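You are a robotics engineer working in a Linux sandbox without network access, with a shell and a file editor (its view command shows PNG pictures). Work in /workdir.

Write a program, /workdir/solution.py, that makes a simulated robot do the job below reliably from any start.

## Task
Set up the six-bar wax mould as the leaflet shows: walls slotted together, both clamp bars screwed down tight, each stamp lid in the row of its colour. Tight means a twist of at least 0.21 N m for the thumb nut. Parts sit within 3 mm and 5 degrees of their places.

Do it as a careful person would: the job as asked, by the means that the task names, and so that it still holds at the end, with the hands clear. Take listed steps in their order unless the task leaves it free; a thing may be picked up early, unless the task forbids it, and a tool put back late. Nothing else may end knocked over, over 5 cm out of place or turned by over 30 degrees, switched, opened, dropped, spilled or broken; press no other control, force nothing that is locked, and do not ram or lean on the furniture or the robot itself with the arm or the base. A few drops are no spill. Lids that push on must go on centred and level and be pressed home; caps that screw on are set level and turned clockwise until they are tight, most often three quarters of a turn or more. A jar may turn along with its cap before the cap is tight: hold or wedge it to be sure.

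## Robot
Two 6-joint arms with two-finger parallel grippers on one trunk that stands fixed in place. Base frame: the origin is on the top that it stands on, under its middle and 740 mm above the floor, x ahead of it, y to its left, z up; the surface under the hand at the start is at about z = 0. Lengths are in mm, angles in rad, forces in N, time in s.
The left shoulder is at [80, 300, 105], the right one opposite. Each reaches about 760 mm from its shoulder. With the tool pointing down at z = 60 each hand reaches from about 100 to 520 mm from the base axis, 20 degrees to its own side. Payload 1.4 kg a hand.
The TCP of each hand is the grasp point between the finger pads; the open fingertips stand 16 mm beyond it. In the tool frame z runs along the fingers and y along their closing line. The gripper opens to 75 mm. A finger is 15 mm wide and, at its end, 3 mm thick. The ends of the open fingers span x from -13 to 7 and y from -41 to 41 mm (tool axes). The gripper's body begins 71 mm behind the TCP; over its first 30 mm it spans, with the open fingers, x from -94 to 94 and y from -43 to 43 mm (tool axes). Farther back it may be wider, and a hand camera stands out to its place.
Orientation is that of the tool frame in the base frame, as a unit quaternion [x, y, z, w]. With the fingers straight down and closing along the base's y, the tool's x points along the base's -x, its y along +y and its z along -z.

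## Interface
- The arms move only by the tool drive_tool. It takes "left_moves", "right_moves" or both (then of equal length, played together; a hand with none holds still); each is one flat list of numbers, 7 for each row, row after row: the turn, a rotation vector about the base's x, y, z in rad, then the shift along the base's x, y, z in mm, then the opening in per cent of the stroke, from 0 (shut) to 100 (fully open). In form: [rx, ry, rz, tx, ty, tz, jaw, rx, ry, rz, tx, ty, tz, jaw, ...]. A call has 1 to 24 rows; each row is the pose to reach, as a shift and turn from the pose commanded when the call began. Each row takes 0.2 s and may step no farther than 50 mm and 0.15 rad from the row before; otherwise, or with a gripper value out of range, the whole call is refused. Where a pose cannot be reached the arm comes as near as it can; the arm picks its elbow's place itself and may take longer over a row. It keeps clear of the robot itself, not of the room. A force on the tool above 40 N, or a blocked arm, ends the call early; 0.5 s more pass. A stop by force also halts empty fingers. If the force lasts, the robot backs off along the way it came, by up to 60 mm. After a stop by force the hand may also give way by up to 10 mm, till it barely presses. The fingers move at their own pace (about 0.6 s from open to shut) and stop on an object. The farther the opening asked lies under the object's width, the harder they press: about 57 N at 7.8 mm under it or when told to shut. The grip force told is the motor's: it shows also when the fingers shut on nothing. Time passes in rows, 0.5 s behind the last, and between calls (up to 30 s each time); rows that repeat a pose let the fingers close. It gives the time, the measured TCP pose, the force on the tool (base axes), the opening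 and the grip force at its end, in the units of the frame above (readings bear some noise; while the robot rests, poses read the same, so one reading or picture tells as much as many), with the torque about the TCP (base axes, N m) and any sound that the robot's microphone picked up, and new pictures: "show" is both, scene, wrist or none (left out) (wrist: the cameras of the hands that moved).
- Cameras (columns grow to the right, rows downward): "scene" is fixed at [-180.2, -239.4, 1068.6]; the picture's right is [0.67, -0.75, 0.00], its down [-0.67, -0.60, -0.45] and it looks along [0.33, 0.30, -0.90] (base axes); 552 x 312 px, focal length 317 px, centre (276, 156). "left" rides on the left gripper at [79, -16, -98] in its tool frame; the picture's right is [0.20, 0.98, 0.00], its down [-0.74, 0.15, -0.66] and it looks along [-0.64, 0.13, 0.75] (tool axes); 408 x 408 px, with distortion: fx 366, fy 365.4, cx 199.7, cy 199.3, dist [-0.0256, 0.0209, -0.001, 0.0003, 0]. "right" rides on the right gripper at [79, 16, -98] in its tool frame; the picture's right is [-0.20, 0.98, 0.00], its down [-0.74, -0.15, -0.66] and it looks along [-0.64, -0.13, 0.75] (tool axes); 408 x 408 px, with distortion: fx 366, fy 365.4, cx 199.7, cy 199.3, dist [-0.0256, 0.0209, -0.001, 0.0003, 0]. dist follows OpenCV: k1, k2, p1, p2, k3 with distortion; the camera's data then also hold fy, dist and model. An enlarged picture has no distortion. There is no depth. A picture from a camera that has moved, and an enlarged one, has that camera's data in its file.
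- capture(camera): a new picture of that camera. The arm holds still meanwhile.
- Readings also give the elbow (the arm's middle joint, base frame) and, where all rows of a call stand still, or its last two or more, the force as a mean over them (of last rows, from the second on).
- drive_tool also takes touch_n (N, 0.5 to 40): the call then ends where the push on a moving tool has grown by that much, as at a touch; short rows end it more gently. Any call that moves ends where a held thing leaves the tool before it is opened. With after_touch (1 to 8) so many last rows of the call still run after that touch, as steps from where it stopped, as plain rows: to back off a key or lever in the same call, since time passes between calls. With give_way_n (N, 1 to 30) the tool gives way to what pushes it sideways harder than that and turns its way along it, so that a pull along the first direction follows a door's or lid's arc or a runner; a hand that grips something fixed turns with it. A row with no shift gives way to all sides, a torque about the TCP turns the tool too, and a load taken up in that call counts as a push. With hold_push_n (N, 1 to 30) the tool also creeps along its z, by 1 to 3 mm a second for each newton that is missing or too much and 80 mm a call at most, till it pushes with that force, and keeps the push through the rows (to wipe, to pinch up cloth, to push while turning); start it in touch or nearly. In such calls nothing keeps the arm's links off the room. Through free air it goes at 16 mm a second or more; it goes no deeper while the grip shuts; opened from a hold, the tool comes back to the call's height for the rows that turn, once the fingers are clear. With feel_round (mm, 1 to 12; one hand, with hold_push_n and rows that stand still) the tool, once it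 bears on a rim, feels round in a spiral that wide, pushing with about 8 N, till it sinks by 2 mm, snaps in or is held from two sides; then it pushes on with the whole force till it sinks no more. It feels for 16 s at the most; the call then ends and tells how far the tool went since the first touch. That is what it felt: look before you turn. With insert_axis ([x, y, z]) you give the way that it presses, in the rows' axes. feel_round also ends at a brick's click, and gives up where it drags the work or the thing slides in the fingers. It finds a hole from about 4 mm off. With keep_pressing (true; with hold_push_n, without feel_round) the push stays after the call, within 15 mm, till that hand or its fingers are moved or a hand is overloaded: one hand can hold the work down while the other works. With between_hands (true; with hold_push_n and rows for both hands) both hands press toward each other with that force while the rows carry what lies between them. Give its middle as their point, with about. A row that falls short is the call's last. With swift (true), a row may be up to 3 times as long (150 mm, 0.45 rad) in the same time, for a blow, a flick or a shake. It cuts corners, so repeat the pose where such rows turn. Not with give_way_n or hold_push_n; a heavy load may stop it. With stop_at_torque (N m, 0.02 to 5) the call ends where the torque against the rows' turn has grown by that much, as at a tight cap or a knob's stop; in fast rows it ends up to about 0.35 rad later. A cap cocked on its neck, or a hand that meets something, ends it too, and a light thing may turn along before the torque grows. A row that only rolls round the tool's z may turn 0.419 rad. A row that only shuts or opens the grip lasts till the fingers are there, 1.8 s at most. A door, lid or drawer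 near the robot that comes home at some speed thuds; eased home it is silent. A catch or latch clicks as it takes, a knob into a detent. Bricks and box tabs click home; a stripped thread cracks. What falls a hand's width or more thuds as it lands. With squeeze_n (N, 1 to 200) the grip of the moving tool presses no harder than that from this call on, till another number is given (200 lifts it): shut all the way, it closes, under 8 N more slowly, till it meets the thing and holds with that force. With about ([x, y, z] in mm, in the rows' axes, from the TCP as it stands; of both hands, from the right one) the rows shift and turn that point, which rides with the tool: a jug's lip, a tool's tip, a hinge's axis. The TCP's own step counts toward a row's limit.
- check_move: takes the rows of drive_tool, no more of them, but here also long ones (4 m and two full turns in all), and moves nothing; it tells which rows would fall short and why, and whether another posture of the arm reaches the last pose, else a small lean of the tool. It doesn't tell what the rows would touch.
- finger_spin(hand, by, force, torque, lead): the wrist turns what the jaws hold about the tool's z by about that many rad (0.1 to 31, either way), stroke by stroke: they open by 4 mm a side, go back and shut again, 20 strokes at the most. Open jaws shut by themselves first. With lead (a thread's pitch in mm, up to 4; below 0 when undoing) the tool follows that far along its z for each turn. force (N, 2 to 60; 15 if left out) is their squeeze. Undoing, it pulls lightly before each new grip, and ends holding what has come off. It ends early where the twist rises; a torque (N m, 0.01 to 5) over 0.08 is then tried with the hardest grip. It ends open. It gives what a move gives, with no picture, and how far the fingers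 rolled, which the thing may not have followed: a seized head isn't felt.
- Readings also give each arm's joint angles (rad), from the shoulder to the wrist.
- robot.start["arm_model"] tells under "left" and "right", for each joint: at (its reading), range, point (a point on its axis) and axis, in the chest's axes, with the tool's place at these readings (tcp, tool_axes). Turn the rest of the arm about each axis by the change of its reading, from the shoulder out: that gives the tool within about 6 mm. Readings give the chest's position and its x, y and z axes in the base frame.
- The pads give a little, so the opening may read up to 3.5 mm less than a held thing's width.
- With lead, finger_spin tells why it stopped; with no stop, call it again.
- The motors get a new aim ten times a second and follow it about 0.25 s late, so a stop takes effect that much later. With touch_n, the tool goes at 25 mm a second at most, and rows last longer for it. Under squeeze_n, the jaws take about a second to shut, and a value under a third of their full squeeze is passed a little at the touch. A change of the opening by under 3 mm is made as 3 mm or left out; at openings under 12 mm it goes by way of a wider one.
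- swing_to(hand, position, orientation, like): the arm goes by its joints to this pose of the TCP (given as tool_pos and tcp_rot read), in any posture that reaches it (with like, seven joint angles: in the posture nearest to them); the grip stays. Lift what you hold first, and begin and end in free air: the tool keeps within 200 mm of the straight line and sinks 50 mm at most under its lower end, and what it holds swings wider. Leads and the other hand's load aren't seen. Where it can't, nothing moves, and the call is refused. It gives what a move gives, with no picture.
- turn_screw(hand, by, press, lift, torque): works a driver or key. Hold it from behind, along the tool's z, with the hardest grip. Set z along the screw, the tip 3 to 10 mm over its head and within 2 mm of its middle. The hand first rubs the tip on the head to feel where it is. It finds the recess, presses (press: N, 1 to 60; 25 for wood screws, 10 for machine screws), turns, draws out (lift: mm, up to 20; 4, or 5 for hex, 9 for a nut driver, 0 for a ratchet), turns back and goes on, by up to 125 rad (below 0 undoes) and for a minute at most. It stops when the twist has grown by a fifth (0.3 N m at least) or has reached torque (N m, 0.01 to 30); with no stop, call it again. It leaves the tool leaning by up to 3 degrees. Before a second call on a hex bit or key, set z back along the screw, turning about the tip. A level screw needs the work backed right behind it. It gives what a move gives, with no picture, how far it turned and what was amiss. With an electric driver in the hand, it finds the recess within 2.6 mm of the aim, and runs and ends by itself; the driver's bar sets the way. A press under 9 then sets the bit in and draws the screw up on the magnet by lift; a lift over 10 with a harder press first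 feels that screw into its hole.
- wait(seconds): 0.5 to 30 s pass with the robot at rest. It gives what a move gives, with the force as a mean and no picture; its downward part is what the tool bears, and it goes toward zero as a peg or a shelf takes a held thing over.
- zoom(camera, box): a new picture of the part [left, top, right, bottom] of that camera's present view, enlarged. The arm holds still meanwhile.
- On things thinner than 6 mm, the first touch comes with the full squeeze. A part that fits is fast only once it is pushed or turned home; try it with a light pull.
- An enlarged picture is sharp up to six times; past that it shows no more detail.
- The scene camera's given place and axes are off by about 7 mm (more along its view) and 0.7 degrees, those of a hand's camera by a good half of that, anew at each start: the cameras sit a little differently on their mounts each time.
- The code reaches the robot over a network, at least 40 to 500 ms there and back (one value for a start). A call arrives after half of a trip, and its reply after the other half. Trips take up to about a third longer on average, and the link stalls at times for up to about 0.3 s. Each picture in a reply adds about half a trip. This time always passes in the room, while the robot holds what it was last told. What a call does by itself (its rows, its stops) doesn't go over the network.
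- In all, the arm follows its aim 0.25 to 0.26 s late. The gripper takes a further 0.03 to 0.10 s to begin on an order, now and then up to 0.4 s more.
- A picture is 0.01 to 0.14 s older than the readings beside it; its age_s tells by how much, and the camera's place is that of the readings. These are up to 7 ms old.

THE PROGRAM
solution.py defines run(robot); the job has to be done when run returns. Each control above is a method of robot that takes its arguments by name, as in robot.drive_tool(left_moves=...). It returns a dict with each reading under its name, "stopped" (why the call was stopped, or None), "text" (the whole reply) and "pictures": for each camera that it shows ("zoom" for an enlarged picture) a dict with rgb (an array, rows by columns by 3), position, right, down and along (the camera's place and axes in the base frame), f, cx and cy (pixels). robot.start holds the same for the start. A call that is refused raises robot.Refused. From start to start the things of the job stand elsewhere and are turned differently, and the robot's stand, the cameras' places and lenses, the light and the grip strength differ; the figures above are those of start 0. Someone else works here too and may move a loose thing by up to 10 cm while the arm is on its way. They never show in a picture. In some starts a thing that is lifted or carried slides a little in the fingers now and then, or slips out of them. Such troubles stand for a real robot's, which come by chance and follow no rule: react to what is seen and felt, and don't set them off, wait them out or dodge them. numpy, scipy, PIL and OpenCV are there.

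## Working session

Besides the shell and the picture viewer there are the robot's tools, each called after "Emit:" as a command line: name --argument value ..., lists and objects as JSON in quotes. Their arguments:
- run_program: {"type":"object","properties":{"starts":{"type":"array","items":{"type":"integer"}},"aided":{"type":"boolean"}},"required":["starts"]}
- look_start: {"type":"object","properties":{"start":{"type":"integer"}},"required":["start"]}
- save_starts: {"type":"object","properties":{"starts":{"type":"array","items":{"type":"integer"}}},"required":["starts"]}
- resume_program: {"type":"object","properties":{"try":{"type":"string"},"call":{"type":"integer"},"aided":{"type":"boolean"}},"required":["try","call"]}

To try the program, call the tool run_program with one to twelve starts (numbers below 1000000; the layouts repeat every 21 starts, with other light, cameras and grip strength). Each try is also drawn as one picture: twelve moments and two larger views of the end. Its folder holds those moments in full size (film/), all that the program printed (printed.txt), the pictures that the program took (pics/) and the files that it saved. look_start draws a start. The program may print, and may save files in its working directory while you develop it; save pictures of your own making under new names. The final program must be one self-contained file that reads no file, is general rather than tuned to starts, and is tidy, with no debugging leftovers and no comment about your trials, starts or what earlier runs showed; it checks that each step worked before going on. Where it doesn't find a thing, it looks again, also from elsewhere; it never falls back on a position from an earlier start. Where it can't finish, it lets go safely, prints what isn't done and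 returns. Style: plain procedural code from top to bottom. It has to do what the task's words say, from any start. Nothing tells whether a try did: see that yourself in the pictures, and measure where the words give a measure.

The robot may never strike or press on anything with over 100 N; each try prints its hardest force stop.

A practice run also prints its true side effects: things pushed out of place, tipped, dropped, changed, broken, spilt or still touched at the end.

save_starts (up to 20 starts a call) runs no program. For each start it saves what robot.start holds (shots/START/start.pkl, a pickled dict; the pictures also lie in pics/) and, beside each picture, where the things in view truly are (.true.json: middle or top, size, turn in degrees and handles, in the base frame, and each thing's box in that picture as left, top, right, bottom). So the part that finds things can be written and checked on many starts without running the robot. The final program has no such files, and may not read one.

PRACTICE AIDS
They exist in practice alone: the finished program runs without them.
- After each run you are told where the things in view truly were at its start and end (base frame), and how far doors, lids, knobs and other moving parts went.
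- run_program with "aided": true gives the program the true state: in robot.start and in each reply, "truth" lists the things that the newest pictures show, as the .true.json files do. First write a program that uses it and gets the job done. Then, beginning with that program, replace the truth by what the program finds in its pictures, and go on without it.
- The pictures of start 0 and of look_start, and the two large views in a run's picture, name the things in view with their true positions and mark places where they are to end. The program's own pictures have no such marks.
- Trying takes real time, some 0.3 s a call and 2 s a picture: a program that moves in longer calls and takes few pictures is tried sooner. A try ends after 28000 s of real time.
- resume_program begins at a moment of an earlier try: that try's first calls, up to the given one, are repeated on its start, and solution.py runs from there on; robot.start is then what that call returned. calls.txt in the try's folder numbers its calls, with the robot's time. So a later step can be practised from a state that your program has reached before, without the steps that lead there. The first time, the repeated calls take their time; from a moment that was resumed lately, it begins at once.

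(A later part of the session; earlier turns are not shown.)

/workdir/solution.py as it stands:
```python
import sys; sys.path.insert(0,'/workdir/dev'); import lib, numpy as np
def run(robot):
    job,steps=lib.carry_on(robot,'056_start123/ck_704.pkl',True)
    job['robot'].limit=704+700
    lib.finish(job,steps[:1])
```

```bash
cd /workdir; ls; wc -l src/*; cat dev/whole.py; cat dev/rec.py; cat dev/build.py; cat dev/lg.sh
```

```text
dev
pics
runs
shots
solution.py
src
src_044
src_046
start0
tmp
   77 src/a_geom.py
  178 src/b_fit.py
  174 src/c_models.py
   68 src/d_kin.py
  141 src/e_room.py
  235 src/f_move.py
   97 src/g_sight.py
  133 src/h_spot.py
  209 src/i_survey.py
  193 src/j_plan.py
  195 src/k_pick.py
  211 src/l_place.py
  132 src/m_main.py
 2043 total
import sys; sys.path.insert(0,'/workdir/dev')
import lib
def run(robot): lib.whole(robot)
"""Development wrapper: records every call."""
import pickle
class Enough(Exception): pass
class Rec:
    limit=2200; trace=True
    def __init__(s,robot): s.r=robot; s.start=robot.start; s.Refused=robot.Refused; s.n=0; s.truth={}; s.note(robot.start); s.last=robot.start
    def note(s,o):
        s.seen=o.get('truth') or []
        if isinstance(s.seen,dict): s.seen=s.seen.get('things',s.seen)
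    def __getattr__(s,name):
        f=getattr(s.r,name)
        def g(**k):
            s.n+=1
            if s.n>s.limit: raise Enough()
            o=f(**k); s.last=o
            if o.get('truth') is not None: s.note(o)
            if o.get('stopped'): print(s.n,'STOPPED',name,o['stopped'][:110]); open('log.txt','a').write('%d STOPPED %s\n'%(s.n,o['stopped']))
            for h in ('left','right'):
                F=o.get(h+'_wrist_force')
                if F is not None and sum(x*x for x in F)>22**2: open('log.txt','a').write('%d   FORCE %s %s %s\n'%(s.n,h,F,o.get(h+'_joint angles')))
            if s.trace and name=='drive_tool':
                h=[x for x in k if x.endswith('_moves')][0][:-6]
                open('trace.txt','a').write('%d rows %d last %s F %s M %s q %s jaw %s\n'%(s.n,len(k[h+'_moves'])//7,[round(x,3) for x in k[h+'_moves'][-7:]],o[h+'_wrist_force'],o[h+'_moment'],o[h+'_joint angles'],o[h+'_opening']))
            return o
        return g
"""Concatenates src into one file without the logging hooks, and lists unused names."""
import ast,glob,re,sys
text=''.join(open(f).read() for f in sorted(glob.glob('/workdir/src/*.py')))
lines=[l for l in text.split('\n') if not re.match(r'\s*note_\w*\(',l)]
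text=re.sub(r'\n{4,}','\n\n\n','\n'.join(lines))
text=re.sub(r'\n+(# -{20,})',r'\n\n\n\1',text)
tree=ast.parse(text)
used={n.id for n in ast.walk(tree) if isinstance(n,ast.Name) and isinstance(n.ctx,ast.Load)}
top=[n.name for n in tree.body if isinstance(n,ast.FunctionDef)]+[x.id for n in tree.body if isinstance(n,ast.Assign) for t in n.targets for x in ast.walk(t) if isinstance(x,ast.Name)]
top+=[(a.asname or a.name) for n in tree.body if isinstance(n,(ast.Import,ast.ImportFrom)) for a in n.names]
print('unused:',[n for n in top if n not in used and n!='run'],'twice:',[n for n in set(top) if top.count(n)>1])
import builtins
for f in [n for n in tree.body if isinstance(n,ast.FunctionDef)]:
    st={n.id for n in ast.walk(f) if isinstance(n,ast.Name) and isinstance(n.ctx,ast.Store)}|{a.arg for n in ast.walk(f) if isinstance(n,ast.arguments) for a in n.args+n.kwonlyargs+[x for x in (n.vararg,n.kwarg) if x]}|{n.name for n in ast.walk(f) if isinstance(n,(ast.FunctionDef,ast.ExceptHandler))}
    ld={n.id for n in ast.walk(f) if isinstance(n,ast.Name) and isinstance(n.ctx,ast.Load)}
    u=st-ld-{'_',f.name,None}; m=ld-st-set(top)-set(dir(builtins))
    if u or m: print(f.name,'unused',u,'missing',m)
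print(len(text.split('\n')),'lines; longest',max(map(len,text.split('\n'))))
open(sys.argv[1] if len(sys.argv)>1 else '/workdir/solution.py','w').write(text)
#!/bin/bash
# usage: lg.sh run pattern [from to]
awk -v a=${3:-0} -v b=${4:-99999} '$1>=a && $1<=b' /workdir/runs/$1/log.txt | grep -E "$2" | awk '{ if ($2=="SHORT") { n++; if (n<=1) print } else { if (n>1) print "   ... SHORT x" n; n=0; print } } END { if (n>1) print "   ... SHORT x" n }' | sed -e "s/hand out of reach, approached as far as the arm can//" | cut -c1-${W:-170}
```

```bash
cd /workdir; ls -d */ | tail -20; find . -maxdepth 2 -name "057*"
```

```text
dev/
pics/
runs/
shots/
src/
src_044/
src_046/
start0/
tmp/
./runs/057_start123
```

```bash
cd /workdir; sed -i 's/limit=2200/limit=4000/' dev/rec.py; W=130 dev/lg.sh 057_start123 "MOVE|OUTCOME|BARRED|NOPATH|FORCE|STOPPED" 780 1250 | head -50; cat src/a_geom.py src/b_fit.py
```

```text
823   MOVE nut [149. 308.] -> [-78.   0.]  cost 7.3 left spot 2 tilt -25 bank 0 head 72 t -0
827   BARRED
827   OUTCOME False []
929   MOVE nut [147. 307.] -> [-78.   0.]  cost 11.6 left spot 1 tilt -15 bank 10 head 60 t 23
934   BARRED
934   OUTCOME False []
1005   MOVE nut [145. 307.] -> [-78.   0.]  cost 12.8 left spot 5 tilt -39 bank 10 head 80 t 40
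1032   OUTCOME False []
1032   MOVE nut [180. 559.] -> [-78.   0.]  cost 0.3 left spot -2 tilt -0 bank -0 head 165 t 60
1169   OUTCOME True []
"""Sets up the six-bar wax mould: walls, clamp bars, thumb nuts, stamp lids.

Every part is found by fitting a model of its edges to the pictures. A held part and the mould
are fitted in the same picture of the hand's camera, and the hand is moved by their difference.
Lengths are in mm; a pose is a 4 x 4 matrix in the base frame.
"""
from functools import cache
from itertools import chain, islice, product

import cv2
import numpy as np
from scipy.linalg import block_diag
from scipy.ndimage import gaussian_filter1d
from scipy.optimize import linear_sum_assignment
from scipy.spatial import ConvexHull
from scipy.spatial.transform import Rotation

DEG = np.pi / 180
UP = np.array([0.0, 0.0, 1.0])


# ---------------------------------------------------------------- poses

def pose(shift=(0, 0, 0), turn=(0, 0, 0)):
    T = np.eye(4)
    T[:3, :3] = Rotation.from_rotvec(turn).as_matrix()
    T[:3, 3] = shift
    return T


def flat(x, y, z=0.0, yaw=0.0):
    return pose((x, y, z), (0, 0, yaw))


def inverse(T):
    S = np.eye(4)
    S[:3, :3] = T[:3, :3].T
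    S[:3, 3] = -T[:3, :3].T @ T[:3, 3]
    return S


def carry(T, points):
    return np.asarray(points, float) @ T[:3, :3].T + T[:3, 3]


def nudge(T, twist):
    """Shifts T and turns it about its own origin, both in base axes."""
    S = pose(T[:3, 3] + twist[:3], twist[3:])
    S[:3, :3] = S[:3, :3] @ T[:3, :3]
    return S


def gap(A, B):
    """The twist that takes A to B."""
    turn = Rotation.from_matrix(B[:3, :3] @ A[:3, :3].T).as_rotvec()
    return np.concatenate([B[:3, 3] - A[:3, 3], turn])


def raised(T, height, way=UP):
    return pose(height * way) @ T


def yaw_of(T):
    return np.arctan2(T[1, 0], T[0, 0])


def levelled(T, z):
    return flat(T[0, 3], T[1, 3], z, yaw_of(T))


def doubt(T, about, shift, turn):
    """The twists of T that one sigma of shift (mm) and turn (degrees) of the frame `about` give."""
    axes = about[:3, :3]
    turns = axes * (np.asarray(turn, float) * DEG)
    swing = np.cross(turns.T, T[:3, 3] - about[:3, 3]).T
    return np.block([[axes * np.asarray(shift, float), swing], [np.zeros((3, 3)), turns]])


# ---------------------------------------------------------------- fitting a model to pictures

def make_view(picture, camera):
    """A picture without distortion, with the pose of its camera."""
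    rgb = np.ascontiguousarray(picture["rgb"], dtype=np.uint8)
    f, centre = picture["f"], np.array([picture["cx"], picture["cy"]]) - 0.5
    if picture.get("dist") is not None:
        lens = np.array([[f, 0, centre[0]], [0, picture.get("fy", f), centre[1]], [0, 0, 1]])
        ideal = np.array([[f, 0, centre[0]], [0, f, centre[1]], [0, 0, 1]])
        maps = cv2.initUndistortRectifyMap(lens, np.asarray(picture["dist"], float), None, ideal,
                                           rgb.shape[1::-1], cv2.CV_32FC1)
        rgb = cv2.remap(rgb, *maps, cv2.INTER_CUBIC, borderMode=cv2.BORDER_REPLICATE)
    return {"rgb": rgb, "f": f, "centre": centre, "T": camera, "size": np.array(rgb.shape[1::-1]), "blind": []}


def given_pose(picture):
    T = np.eye(4)
    axes = np.column_stack([picture["right"], picture["down"], picture["along"]])
    T[:3, :3] = Rotation.from_matrix(axes).as_matrix()
    T[:3, 3] = picture["position"]
    return T


def project(view, points):
    local = carry(inverse(view["T"]), points)
    return local[..., :2] / np.maximum(local[..., 2:], 1e-3) * view["f"] + view["centre"]


def on_level(view, pixels, z):
    """Where the rays through these pixels meet the level z."""
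    plane = (np.asarray(pixels, float) - view["centre"]) / view["f"]
    rays = np.concatenate([plane, np.ones_like(plane[..., :1])], -1) @ view["T"][:3, :3].T
    eye = view["T"][:3, 3]
    return eye + rays * (z - eye[2]) / np.minimum(rays[..., 2:], -1e-3)


def hidden(eye, points, bodies):
    """Which points lie behind one of the bodies, each a (model, pose)."""
    behind = np.zeros(len(points), bool)
    for model, T in bodies:
        back = inverse(T)
        start = carry(back, eye)
        rays = carry(back, points) - start
        for planes in model["solids"]:
            depth = -(planes[:, :3] @ start + planes[:, 3])
            rate = rays @ planes[:, :3].T
            cut = depth / np.where(np.abs(rate) < 1e-9, 1e-9, rate)
            enters = np.where(rate < -1e-9, cut, 0).max(1, initial=0)
            leaves = np.where(rate > -1e-9, cut, 1).min(1, initial=1)
            behind |= enters < leaves
    return behind


def in_sight(view, points, bodies, border=3):
    pixels = project(view, points)
    seen = ((pixels > border) & (pixels < view["size"] - 1 - border)).all(1)
    seen &= carry(inverse(view["T"]), points)[:, 2] > 20
    seen[seen] = ~hidden(view["T"][:3, 3], points[seen], bodies + view["blind"])
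    return seen


def edge_points(view, model, T, others, spacing):
    """Points on the edges that the view shows, about `spacing` pixels apart."""
    points, along = carry(T, model["points"]), model["along"] @ T[:3, :3].T
    sight = carry(inverse(T), view["T"][:3, 3]) - model["points"]
    facing = np.einsum("nij,nj->ni", model["faces"], sight) > 0
    shown = np.where(model["round"], facing[:, 0] != facing[:, 1], facing.any(1))
    stride = project(view, points + along) - project(view, points)
    length = np.linalg.norm(stride, axis=1) + 1e-9
    count = np.floor(np.cumsum(np.minimum(length / spacing, 1) * shown) + 1e-6)
    index = np.flatnonzero(np.diff(count, prepend=0) > 0)
    index = index[in_sight(view, points[index], [(model, T)] + others)]
    return index, points[index], stride[index] / length[index, None]


def edge_search(view, model, T, others, reach, spacing):
    """For each edge point: the picture's edges across it, and how a twist of T moves it."""
    index, points, along = edge_points(view, model, T, others, spacing)
    steps = np.arange(-reach - 2, reach + 3, dtype=float)
    if not len(index):
        return np.zeros((0, 6)), np.zeros((0, len(steps) - 4)), np.zeros((0, len(steps) - 4)), index
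    across = np.column_stack([-along[:, 1], along[:, 0]])
    lines = project(view, points)[:, None] + across[:, None] * steps[:, None]
    smooth, tone = cv2.GaussianBlur(view["rgb"].astype(np.float32), (0, 0), 0.6), 0
    for side in (-2, -1, 0, 1, 2):
        grid = (lines + side * along[:, None]).astype(np.float32)
        tone = tone + cv2.remap(smooth, grid, None, cv2.INTER_LINEAR, borderMode=cv2.BORDER_REPLICATE) / 5
    rise = (tone[:, 2:] - tone[:, :-2]) / 2
    slope, contrast = np.linalg.norm(rise, axis=2), np.linalg.norm(40 * rise / (tone[:, 1:-1] + 25), axis=2)
    before, here, after = slope[:, :-2], slope[:, 1:-1], slope[:, 2:]
    floor = 2 * np.quantile(contrast, 0.3) + 0.15
    strength = np.maximum(contrast[:, 1:-1] - floor, 0) * ((here >= before) & (here > after))
    strength = strength / (strength + floor + 0.8)
    place = steps[2:-2] + np.clip(0.5 * (after - before) / np.maximum(2 * here - before - after, 1e-6), -0.5, 0.5)
    local = carry(inverse(view["T"]), points)
    lean = -(across * local[:, :2]).sum(1) / local[:, 2]
    pull = np.column_stack([across, lean]) * view["f"] / local[:, 2:] @ view["T"][:3, :3].T
    return np.hstack([pull, np.cross(points - T[:3, 3], pull)]), place, strength, index


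def say_of(moves):
    """Weights that give the few edges across a long part a say beside the many along it."""
    leverage = np.einsum("ni,ni->n", moves @ np.linalg.inv(moves.T @ moves + 30 * np.eye(6)), moves) ** 0.6
    return leverage / leverage.sum()


def agreement(moves, strength, steps, blur):
    """For each of the steps, how well the moved edges meet the picture's."""
    reach = strength.shape[1] // 2
    field = np.pad(np.minimum(gaussian_filter1d(strength, blur, axis=1) * blur * 2.5, 0.8), ((0, 0), (1, 1)))
    at = np.clip(np.rint(steps @ moves.T) + reach + 1, 0, 2 * reach + 2).astype(int)
    return field[np.arange(len(moves)), at] @ say_of(moves)


def best_guess(moves, strength, start):
    """Searches all that the doubt allows for the pose whose edges meet most of the picture's."""
    random = np.random.default_rng(0)
    pool = np.vstack([start, 1.3 * random.standard_normal((1500, 6))])
    scatter = np.sqrt((moves ** 2).sum(1).mean())
    stiffness, ways = np.linalg.eigh(moves.T @ moves / len(moves))
    for blur in np.geomspace(max(scatter / 3, 1.5), 1.0, 6):
        score = agreement(moves, strength, pool - start, blur) - 0.004 * (pool ** 2).sum(1)
        best = pool[np.argsort(-score)[:30]]
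        stride = np.minimum(0.6 * blur / np.sqrt(np.maximum(stiffness, 1e-9)), 0.5)
        jumps = (random.standard_normal((600, 6)) * random.uniform(0.2, 1, (600, 1)) * stride) @ ways.T
        pool = np.vstack([best, np.repeat(best, 20, axis=0) + jumps])
    return best[0]


def best_slide(moves, strength, start, ways):
    """Searches along each of the ways, in which a long part slides without its long edges moving."""
    steps = np.vstack([np.outer(np.linspace(-5, 5, 301), way / np.linalg.norm(way)) for way in ways.T])
    score = agreement(moves, strength, steps, 1.0) - 0.002 * ((start + steps) ** 2).sum(1)
    return start + steps[np.argmax(score)]


def polish(moves, place, strength, start, widths):
    """Least squares on the nearest edges. Returns the result, its information and each point's weight."""
    z = start
    for width in np.repeat(widths, 3):
        miss = place - (moves @ (z - start))[:, None]
        share = strength * np.exp(-0.5 * (miss / width) ** 2)
        share /= share.sum(1, keepdims=True) + 0.08
        weight = share.sum(1)
        sure = np.eye(6) + 0.7 * (moves.T * weight) @ moves
        z = z + np.linalg.solve(sure, 0.7 * moves.T @ (share * miss).sum(1) - z)
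    return z, sure, weight


def fit(views, model, guess, doubts, others=()):
    """The model's pose in views of one camera. Returns it with its scatter, and the share of edges that it meets:
    of all, and of those that lie across its x or y."""
    spread, ways = np.linalg.eigh(doubts @ doubts.T + 1e-12 * np.eye(6))
    basis, z = ways * np.sqrt(np.abs(spread)), np.zeros(6)
    moves = edge_search(views[0], model, guess, list(others), 1, 10)[0] @ basis
    wide = int(np.clip(3 * np.quantile(np.linalg.norm(moves, axis=1), 0.8), 6, 70)) if len(moves) else 6
    stages = (("search", wide), ("search", max(wide // 3, 6)), ("rough", 6), ("slide", wide), ("rough", 6),
              ("near", 6), ("fine", 6))
    for stage, reach in stages:
        T = nudge(guess, basis @ z)
        used = views if stage in ("near", "fine") else views[:1]
        found = [edge_search(view, model, T, list(others), reach, 7 if stage == "search" else 5) for view in used]
        moves, place, strength = (np.vstack([part[k] for part in found]) for k in range(3))
        slides, moves = (moves[:, :3] @ T[:3, :2]) ** 2, moves @ basis
        if len(moves) < 8:
            return {"T": guess, "met": 0.0, "across": 0.0, "count": 0, "cov": basis @ basis.T, "off": 0.0}
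        if stage == "search":
            z = best_guess(moves, strength, z)
        elif stage == "slide":
            z = best_slide(moves, strength, z, np.linalg.solve(basis, np.vstack([T[:3, :2], np.zeros((3, 2))])))
        else:
            widths = {"rough": (2, 1.5, 1.2), "near": (2.5, 1.8, 1.3, 1), "fine": (1, 0.8, 0.8)}[stage]
            z, sure, weight = polish(moves, place, strength, z, widths)
    met = weight > 0.5
    return {"T": nudge(guess, basis @ z), "met": met @ say_of(moves), "across": (met @ slides / (slides.sum(0) + 1e-9)).min(),
            "count": len(moves), "cov": basis @ np.linalg.inv(sure) @ basis.T, "off": float(np.linalg.norm(z))}
```

```bash
cd /workdir; cat src/c_models.py src/d_kin.py src/e_room.py
```

```text
# ---------------------------------------------------------------- models of the parts

def edge(start, end, face_a=UP, face_b=UP, rounded=False):
    """Sample points of one edge, with the normals of the two faces that meet there."""
    start, end = np.array(start, float), np.array(end, float)
    length = np.linalg.norm(end - start)
    margin = 0.7 if length > 4 else 0.0
    count = max(int(length / 0.7), 1)
    step = (end - start) * (1 - 2 * margin / length) / count
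    points = start + (end - start) * margin / length + step * (np.arange(count)[:, None] + 0.5)
    return {"points": points, "along": np.tile(step, (count, 1)), "round": np.full(count, rounded),
            "faces": np.tile(np.array([face_a, face_b], float), (count, 1, 1)), "solids": []}


def solid(corners, shrink=0.25):
    """A convex piece that hides what lies behind it."""
    planes = np.unique(ConvexHull(corners).equations.round(5), axis=0) + [0, 0, 0, shrink]
    return {"points": np.zeros((0, 3)), "along": np.zeros((0, 3)), "round": np.zeros(0, bool),
            "faces": np.zeros((0, 2, 3)), "solids": [planes]}


def corners_of(xs, ys, zs):
    return np.array([(x, y, z) for x in xs for y in ys for z in zs], float)


def block(xs, ys, zs):
    return solid(corners_of(xs, ys, zs))


def join(pieces):
    model = {key: np.concatenate([piece[key] for piece in pieces]) for key in ("points", "along", "round", "faces")}
    model["solids"] = [planes for piece in pieces for planes in piece["solids"]]
    return model


def placed(model, T):
    turn = T[:3, :3].T
    solids = [np.column_stack([p[:, :3] @ turn, p[:, 3] - p[:, :3] @ turn @ T[:3, 3]]) for p in model["solids"]]
    return {"points": carry(T, model["points"]), "along": model["along"] @ turn, "round": model["round"],
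            "faces": model["faces"] @ turn, "solids": solids}


def prism(outline, low, high, rounded=False, rims=(True, True), sides=True):
    """The edges of an upright prism on an anticlockwise outline; a clockwise one makes a hole."""
    outline = np.array(outline, float)
    ahead = np.roll(outline, -1, axis=0)
    normals = np.cross(np.pad(ahead - outline, ((0, 0), (0, 1))), UP)
    pieces = []
    for z, cap, wanted in zip((low, high), (-UP, UP), rims):
        if wanted:
            pieces += [edge([*a, z], [*b, z], normal, cap) for a, b, normal in zip(outline, ahead, normals)]
    if sides:
        pieces += [edge([*a, low], [*a, high], normals[k - 1], normals[k], rounded) for k, a in enumerate(outline)]
    return join(pieces)


def oblong(half_x, half_y, x=0.0, y=0.0):
    return np.array([(-1, -1), (1, -1), (1, 1), (-1, 1)]) * [half_x, half_y] + [x, y]


def circle(radius, x=0.0, y=0.0, count=40):
    angles = np.arange(count) * 2 * np.pi / count
    return np.column_stack([x + radius * np.cos(angles), y + radius * np.sin(angles)])


def drawn(outline, z):
    """An outline on a level face."""
    return join([edge([*a, z], [*b, z]) for a, b in zip(outline, np.roll(outline, -1, axis=0))])


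def peg(radius, low, high, x=0.0, y=0.0, rims=(True, True)):
    body = [(*point, z) for point in circle(radius, x, y, 10) for z in (low, high)]
    return join([prism(circle(radius, x, y), low, high, True, rims), solid(body)])


PLATE_TOP, GROOVE_FLOOR, WALL_TOP, STUD_TOP = 16.0, 10.0, 44.0, 64.0
BAR_SEAT, NUT_SEAT, LID_SEAT = 38.0, 50.0, 38.0
GROOVES, NOTCHES, STUDS = (-63.0, 0.0, 63.0), (-135.0, -45.0, 45.0, 135.0), (-78.0, 78.0)
ROWS, LABEL_X = (-90.0, 0.0, 90.0), -100.3


def plate_model():
    half_x, half_y, slot_x, slot_y = 109.5, 164.7, 4.4, 151.4
    pieces = [prism(oblong(half_x, half_y), 0, PLATE_TOP)]
    for x in GROOVES:
        slot = oblong(slot_x, slot_y, x)
        pieces += [prism(slot[::-1], GROOVE_FLOOR, PLATE_TOP, rims=(False, True), sides=False), drawn(slot, GROOVE_FLOOR)]
    banks = [-half_x] + [x + side for x in GROOVES for side in (-slot_x, slot_x)] + [half_x]
    pieces += [block(banks[k:k + 2], (-half_y, half_y), (0, PLATE_TOP)) for k in (0, 2, 4, 6)]
    pieces += [block((-half_x, half_x), (s * slot_y, s * half_y), (0, PLATE_TOP)) for s in (-1, 1)]
    pieces += [drawn(oblong(7.6, 34.9, LABEL_X, y), PLATE_TOP) for y in ROWS]
    pieces += [peg(3.8, PLATE_TOP, STUD_TOP - 0.5, x, 0, (False, True)) for x in STUDS]
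    pieces += [peg(4.8, PLATE_TOP, PLATE_TOP + 1.5, x, y, (False, True)) for x, y in oblong(99, 155)]
    return join(pieces)


def notched(notches):
    """Corners of a wall's notches as (place along the wall, depth)."""
    return [(x + side, depth) for x in notches
            for side, depth in ((-6.4, 0), (-4.4, 2.5), (-4.4, 14.5), (4.4, 14.5), (4.4, 2.5), (6.4, 0))]


def wall_model(outline, blocks):
    edges = placed(prism(outline, -4, 4), pose(turn=(np.pi / 2, 0, 0)))
    return join([edges] + [block(xs, (-4, 4), zs) for xs, zs in blocks])


def long_wall_model():
    outline = [(-151, 0), (151, 0), (151, 34)] + [(x, 34 - d) for x, d in notched(NOTCHES)[::-1]] + [(-151, 34)]
    teeth = [-151] + [x + side for x in NOTCHES for side in (-4.4, 4.4)] + [151]
    model = wall_model(outline, [((-151, 151), (0, 19.5))])
    tops = [np.vstack([corners_of((a, b), (-4, 4), (19, 31.5)), corners_of((a + 2, b - 2), (-4, 4), (34,))])
            for a, b in zip(teeth[::2], teeth[1::2])]
    return join([model] + [solid(top) for top in tops])


def short_wall_model():
    outline = [(-89, 0)] + notched(GROOVES) + [(89, 0), (89, 22), (67.4, 22), (67.4, 28), (-67.4, 28), (-67.4, 22), (-89, 22)]
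    teeth = [-89] + [x + side for x in GROOVES for side in (-4.4, 4.4)] + [89]
    model = wall_model(outline, [((-89, 89), (14.5, 22)), ((-67.4, 67.4), (21, 28))])
    feet = [np.vstack([corners_of((a, b), (-4, 4), (2.5, 15)), corners_of((a + 2, b - 2), (-4, 4), (0,))])
            for a, b in zip(teeth[::2], teeth[1::2])]
    return join([model] + [solid(foot) for foot in feet])


def bar_model():
    """Only its outline shows, and a side that is seen at a grazing angle mirrors the background."""
    edges = prism(oblong(147, 9.95), 0, 12)
    edges["round"][:] = True
    edges["faces"][..., 2] -= 0.22 * np.linalg.norm(edges["faces"][..., :2], axis=2)
    return join([edges, drawn(circle(5.0), 12), block((-147, 147), (-10, 10), (0, 12))])


def nut_model():
    head = prism(circle(13.6), 6.2, 16, True)
    chamfer = head["faces"][:, 1, 2] > 0.5
    head["faces"][chamfer, 1] = head["faces"][chamfer, 0] / np.linalg.norm(head["faces"][chamfer, 0], axis=1, keepdims=True) + UP
    body = solid([(*point, z) for point in circle(13.6, count=10) for z in (5, 16)])
    return join([head, body, drawn(circle(12.6), 17), drawn(circle(4.5), 16.2)])


def lid_model():
    return join([prism(oblong(43.5, 30), 6, 10), block((-43.5, 43.5), (-30, 30), (6, 10)), peg(9, 10, 31.5)])


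MODELS = {"plate": plate_model(), "long wall": long_wall_model(), "short wall": short_wall_model(),
          "bar": bar_model(), "nut": nut_model(), "lid": lid_model()}
WALLS = ("long wall", "short wall")

# A part that has fallen over counts as a kind of its own; this gives the part, and its pose in that kind's frame.
FALLEN = {"flat long wall": ("long wall", pose((0, -17, 4), (-np.pi / 2, 0, 0))),
          "flat short wall": ("short wall", pose((0, -14, 4), (-np.pi / 2, 0, 0))),
          "upturned nut": ("nut", pose((0, 0, 17), (np.pi, 0, 0))),
          "rolled nut": ("nut", pose((-11.6, 0, 13.6), (0, np.pi / 2, 0)))}
COLLAR = join([peg(9, 0, 6.2, rims=(True, False)), placed(drawn(circle(4.5), 0), pose(turn=(np.pi, 0, 0)))])
MODELS |= {kind: placed(join([MODELS[part]] + [COLLAR] * (part == "nut")), T) for kind, (part, T) in FALLEN.items()}

# The least turn about the upright, in degrees, after which a kind looks the same.
SYMMETRY = dict.fromkeys(MODELS, 180) | dict.fromkeys(FALLEN, 360) | {"nut": 15, "upturned nut": 15}

# The width of each kind between the pads.
WIDTHS = {"long wall": 8.0, "short wall": 8.0, "bar": 20.0, "nut": 27.0, "lid": 17.5,
          "flat long wall": 34.0, "flat short wall": 28.0, "upturned nut": 27.0, "rolled nut": 27.0}


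def part_of(kind):
    return FALLEN[kind][0] if kind in FALLEN else kind


def twins(kind, T):
    """The poses that look the same as T."""
    return [T @ flat(0, 0, 0, turn * DEG) for turn in range(0, 360, SYMMETRY[kind])]



# ---------------------------------------------------------------- the arms' geometry

HANDS = ("left", "right")
SIDE = {"left": 1.0, "right": -1.0}
UPPER_ARM, FOREARM, CRANK, WRIST, OFFSET, HAND = 264.0, 252.24, 0.2402, 74.0, 44.0, 166.3
LOWEST = np.array([-2.5, -1.45, 0.10, -1.46, -1.45, -1.98])
HIGHEST = np.array([2.5, 2.0, 2.95, 1.46, 1.45, 1.98])
TUCKED = np.array([0.0, -0.1, 1.5, 1.3, 0.0, 0.0])
DOWN = np.diag([-1.0, 1.0, -1.0, 1.0])


def foot(hand):
    return np.array([60.0, 300.0 * SIDE[hand], 105.0])


def links(hand, q):
    """Shoulder, elbow and the two wrist points, and the tool's pose, at these joint angles."""
    out, across = np.array([np.cos(q[0]), np.sin(q[0]), 0]), np.array([-np.sin(q[0]), np.cos(q[0]), 0])
    slope, lean = np.pi / 2 + CRANK - q[1] - q[2], np.pi - q[1] - q[2] - q[3]
    shoulder = foot(hand) + 20 * out
    elbow = shoulder + UPPER_ARM * (np.sin(q[1]) * out + np.cos(q[1]) * UP)
    wrist = elbow + FOREARM * (np.cos(slope) * out + np.sin(slope) * UP)
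    down, ahead = np.sin(lean) * out - np.cos(lean) * UP, np.cos(lean) * out + np.sin(lean) * UP
    knuckle = wrist + WRIST * down
    z = np.cos(q[4]) * down + np.sin(q[4]) * across
    aside = np.cos(q[4]) * across - np.sin(q[4]) * down
    x = -np.cos(q[5]) * ahead - np.sin(q[5]) * aside
    T = np.eye(4)
    T[:3] = np.array([x, np.cos(q[5]) * aside - np.sin(q[5]) * ahead, z, knuckle + OFFSET * x + HAND * z]).T
    return np.array([shoulder, elbow, wrist, knuckle]), T


def tool_at(hand, q):
    return links(hand, q)[1]


def joints_for(hand, T):
    """The joint angles for a tool pose, and the length by which the arm could stretch farther."""
    x, z = T[:3, 0], T[:3, 2]
    knuckle = T[:3, 3] - OFFSET * x - HAND * z - foot(hand)
    swing = np.arctan2(knuckle[1], knuckle[0])
    out, across = np.array([np.cos(swing), np.sin(swing), 0]), np.array([-np.sin(swing), np.cos(swing), 0])
    lean, side = np.arctan2(z @ out, -z[2]), np.arcsin(np.clip(z @ across, -1, 1))
    far, high = knuckle @ out - WRIST * np.sin(lean) - 20, knuckle[2] + WRIST * np.cos(lean)
    span = np.hypot(far, high)
    rise = np.arctan2(high, far) + np.arccos(np.clip((UPPER_ARM ** 2 + span ** 2 - FOREARM ** 2) / (2 * UPPER_ARM * span), -1, 1))
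    slope = np.arctan2(high - UPPER_ARM * np.sin(rise), far - UPPER_ARM * np.cos(rise))
    down, ahead = np.sin(lean) * out - np.cos(lean) * UP, np.cos(lean) * out + np.sin(lean) * UP
    roll = np.arctan2(-x @ (np.cos(side) * across - np.sin(side) * down), -x @ ahead)
    q = np.array([swing, np.pi / 2 - rise, CRANK + rise - slope, np.pi / 2 - CRANK + slope - lean, side, roll])
    return q, UPPER_ARM + FOREARM - span


def joints_read(hand, angles):
    s = SIDE[hand]
    return np.array([-s * angles[0], angles[1], angles[3], angles[4], s * (angles[5] - np.pi / 2), s * angles[6]])


def attitude(heading, tilt=0.0, bank=0.0):
    """The tool pointing down, with its fingers leaning by tilt toward the heading and by bank across it."""
    return pose(turn=(0, 0, heading)) @ pose(turn=(bank, 0, 0)) @ pose(turn=(0, -tilt, 0)) @ DOWN


def jacobian(hand, q):
    T = tool_at(hand, q)
    return np.column_stack([gap(T, tool_at(hand, q + step)) / 1e-5 for step in np.eye(6) * 1e-5])


# ---------------------------------------------------------------- shapes, for keeping clear

FINGER_Z = np.array([-58.0, -30.0, -12.4, 16.0])
FINGER_FAR, FINGER_NEAR = np.array([-67.0, -44.0, -29.5, -7.0]), np.array([11.0, 8.0, 7.2, 6.3])
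FINGER_BACK = np.array([28.0, 14.0, 7.3, 2.9])


def finger_outline():
    """What the hand's camera shows of the fully open fingers."""
    line = np.array([(-50.4, 39.4, -38), (-7.3, 37.5, 14.6), (5.7, 37.5, 15.9), (6.35, 40.3, 15.9),
                     (7.15, 44.8, -12.35), (7.9, 51.4, -30)])
    return join([edge(a * flip, b * flip, -UP, -UP) for flip in ([1, 1, 1], [1, -1, 1]) for a, b in zip(line, line[1:])])


def finger_points(opening, heights, grown=0.0, apart=100.0):
    points = []
    for z in heights:
        far, near, back = (np.interp(z, FINGER_Z, side) for side in (FINGER_FAR, FINGER_NEAR, FINGER_BACK))
        for x in np.linspace(far - grown, near + grown, 2 + int((near - far) / apart)):
            points += [(x, opening / 2 - grown, z), (x, opening / 2 + back + grown, z)]
    return np.array(points)


@cache
def hand_screen(opening):
    """What the hand hides from its own camera."""
    pieces = [solid(finger_points(opening, heights, 1.2) * [1, side, 1])
              for side in (1, -1) for heights in ((17.2, -12.4), (-12, -30), (-29.6, -58))]
    return join(pieces + [block((-94, 14), (-60, 60), (-110, -57))])


@cache
def hand_points(opening):
    carriage = corners_of((-84, -45, 10), (opening / 2, opening / 2 + 26), (-57, -76))
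    finger = np.vstack([finger_points(opening, (16, 10, 4, -3, -12, -21, -30, -44), apart=7), carriage])
    body = corners_of((-94, -60, -25, 8), (-46, 0, 46), (-71, -100))
    camera = [(x, y, z) for x, z in ((92, -85), (105, -102), (82, -122), (45, -115)) for y in (-30, 0, 30)]
    return np.vstack([finger, finger * [1, -1, 1], body, camera])


def box(T, xs, ys, zs):
    low, high = np.array([xs, ys, zs], float).T
    return T @ pose((low + high) / 2), (high - low) / 2


def rod(start, end, radius):
    way = np.subtract(end, start)
    turn = Rotation.align_vectors([way], [UP])[0].as_rotvec()
    return box(pose(start, turn), (-radius, radius), (-radius, radius), (-radius / 2, np.linalg.norm(way) + radius / 2))


BOXES = {
    "plate": [((-109.5, 109.5), (-164.7, 164.7), (0, PLATE_TOP))] + [((x - 4, x + 4), (-4, 4), (0, STUD_TOP)) for x in STUDS],
    "rack": [((-186, 138), (188, 446), (0, 9))],
    "leaflet": [((0, 130), (-208, 208), (0, 306))],
    "room": [((400, 900), (-2000, 2000), (0, 2000)), ((-2000, 2000), (740, 1200), (0, 2000))],
    "long wall": [((-151, 151), (-4, 4), (0, 34))],
    "short wall": [((-89, 89), (-4, 4), (0, 22)), ((-67.4, 67.4), (-4, 4), (0, 28))],
    "bar": [((-147, 147), (-10, 10), (0, 12))],
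    "nut": [((-12, 12), (-12, 12), (0, 17))],
    "lid": [((-43.5, 43.5), (-30, 30), (0, 10)), ((-9, 9), (-9, 9), (0, 32))],
    "flat long wall": [((-151, 151), (-17, 17), (0, 8))],
    "flat short wall": [((-89, 89), (-14, 14), (0, 8))],
    "upturned nut": [((-12, 12), (-12, 12), (0, 11)), ((-7, 7), (-7, 7), (0, 17))],
    "rolled nut": [((-5.4, 5.4), (-12, 12), (0, 27)), ((-11.6, 0), (-7, 7), (6, 21))],
}
BENCH = box(np.eye(4), (-2000, 2000), (-2000, 2000), (-500, 0))
TRUNK = [box(np.eye(4), (-48, 42), (-45, 45), (0, 85)), rod((0, 0, 85), (-158, 0, 548), 28)]
TRUNK += [box(pose(foot(hand)), (-42, 42), (-side, side), (-105, top))
          for hand in HANDS for side, top in ((44, 55), (65, -55), (85, -75), (102, -95))]


@cache
def part_points(kind):
    sides = [[np.linspace(a, b, 2 + int((b - a) / 25)) for a, b in size] for size in BOXES[kind]]
    return np.vstack([corners_of(*side) for side in sides])


def distances(points, boxes):
    """From each point to the nearest box; below zero inside."""
    frames, halves = np.array([T for T, _ in boxes]), np.array([half for _, half in boxes])
    beyond = np.abs((points - frames[:, None, :3, 3]) @ frames[:, :3, :3]) - halves[:, None]
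    return (np.linalg.norm(np.maximum(beyond, 0), axis=2) + np.minimum(beyond.max(2), 0)).min(0)


def body_of(arm, q):
    """Where the arm's joints and its tool truly are at the joint readings q."""
    bends, tool = links(arm["hand"], q + arm["error"][:6])
    return carry(arm["base"], bends), arm["base"] @ tool @ arm["tip"]


def other_arm(job, arm):
    return job["arms"][1 - HANDS.index(arm["hand"])]


def parked(arm):
    return TUCKED + [1.1 * SIDE[arm["hand"]], 0, 0, 0, 0, 0]


def boxes_of(things):
    return [box(thing["T"], *size) for thing in things for size in BOXES[thing["kind"]]]


def arm_boxes(arm, q):
    """The arm's three links and its hand."""
    bends, tool = body_of(arm, q)
    return [rod(a, b, 45) for a, b in zip(bends, bends[1:])] + [box(tool, (-94, 105), (-70, 70), (-170, 16))]


def robot_boxes(job, arm):
    """The trunk and the other arm, which is parked unless it holds something."""
    other = other_arm(job, arm)
    return TRUNK + arm_boxes(other, parked(other) if other["held"] is None else other["q"])


def clutter(job, arm, leave_out=None):
    things = [thing for thing in job["things"] if thing is not leave_out and thing is not arm["held"]]
    return [BENCH] + boxes_of(things + job["fixtures"])


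def obstacles(job, arm):
    return clutter(job, arm) + robot_boxes(job, arm)


def gaps_at(arm, q, boxes, opening=75, load=None):
    """The gaps from the boxes to the hand with its load (tool frame) and to the arm, and from the hand to the upper arm."""
    bends, tool = body_of(arm, q)
    points = hand_points(round(opening))
    points = carry(tool, points if load is None else np.vstack([points, load]))
    spine = np.vstack([np.linspace(bends[1], bends[2], 7), np.linspace(bends[3], carry(tool, (-OFFSET, 0, -110)), 3)])
    upper = bends[1] - bends[0]
    along = np.clip((points - bends[0]) @ upper / UPPER_ARM ** 2, 0, 1)
    own = np.linalg.norm(points - bends[0] - np.outer(along, upper), axis=1).min() - 55
    gaps = distances(np.vstack([points, spine]), boxes)
    return np.array([gaps[:len(points)].min(), gaps[len(points):].min() - 45, own])


def room_at(arm, q, boxes, opening=75, load=None):
    return gaps_at(arm, q, boxes, opening, load).min()
```

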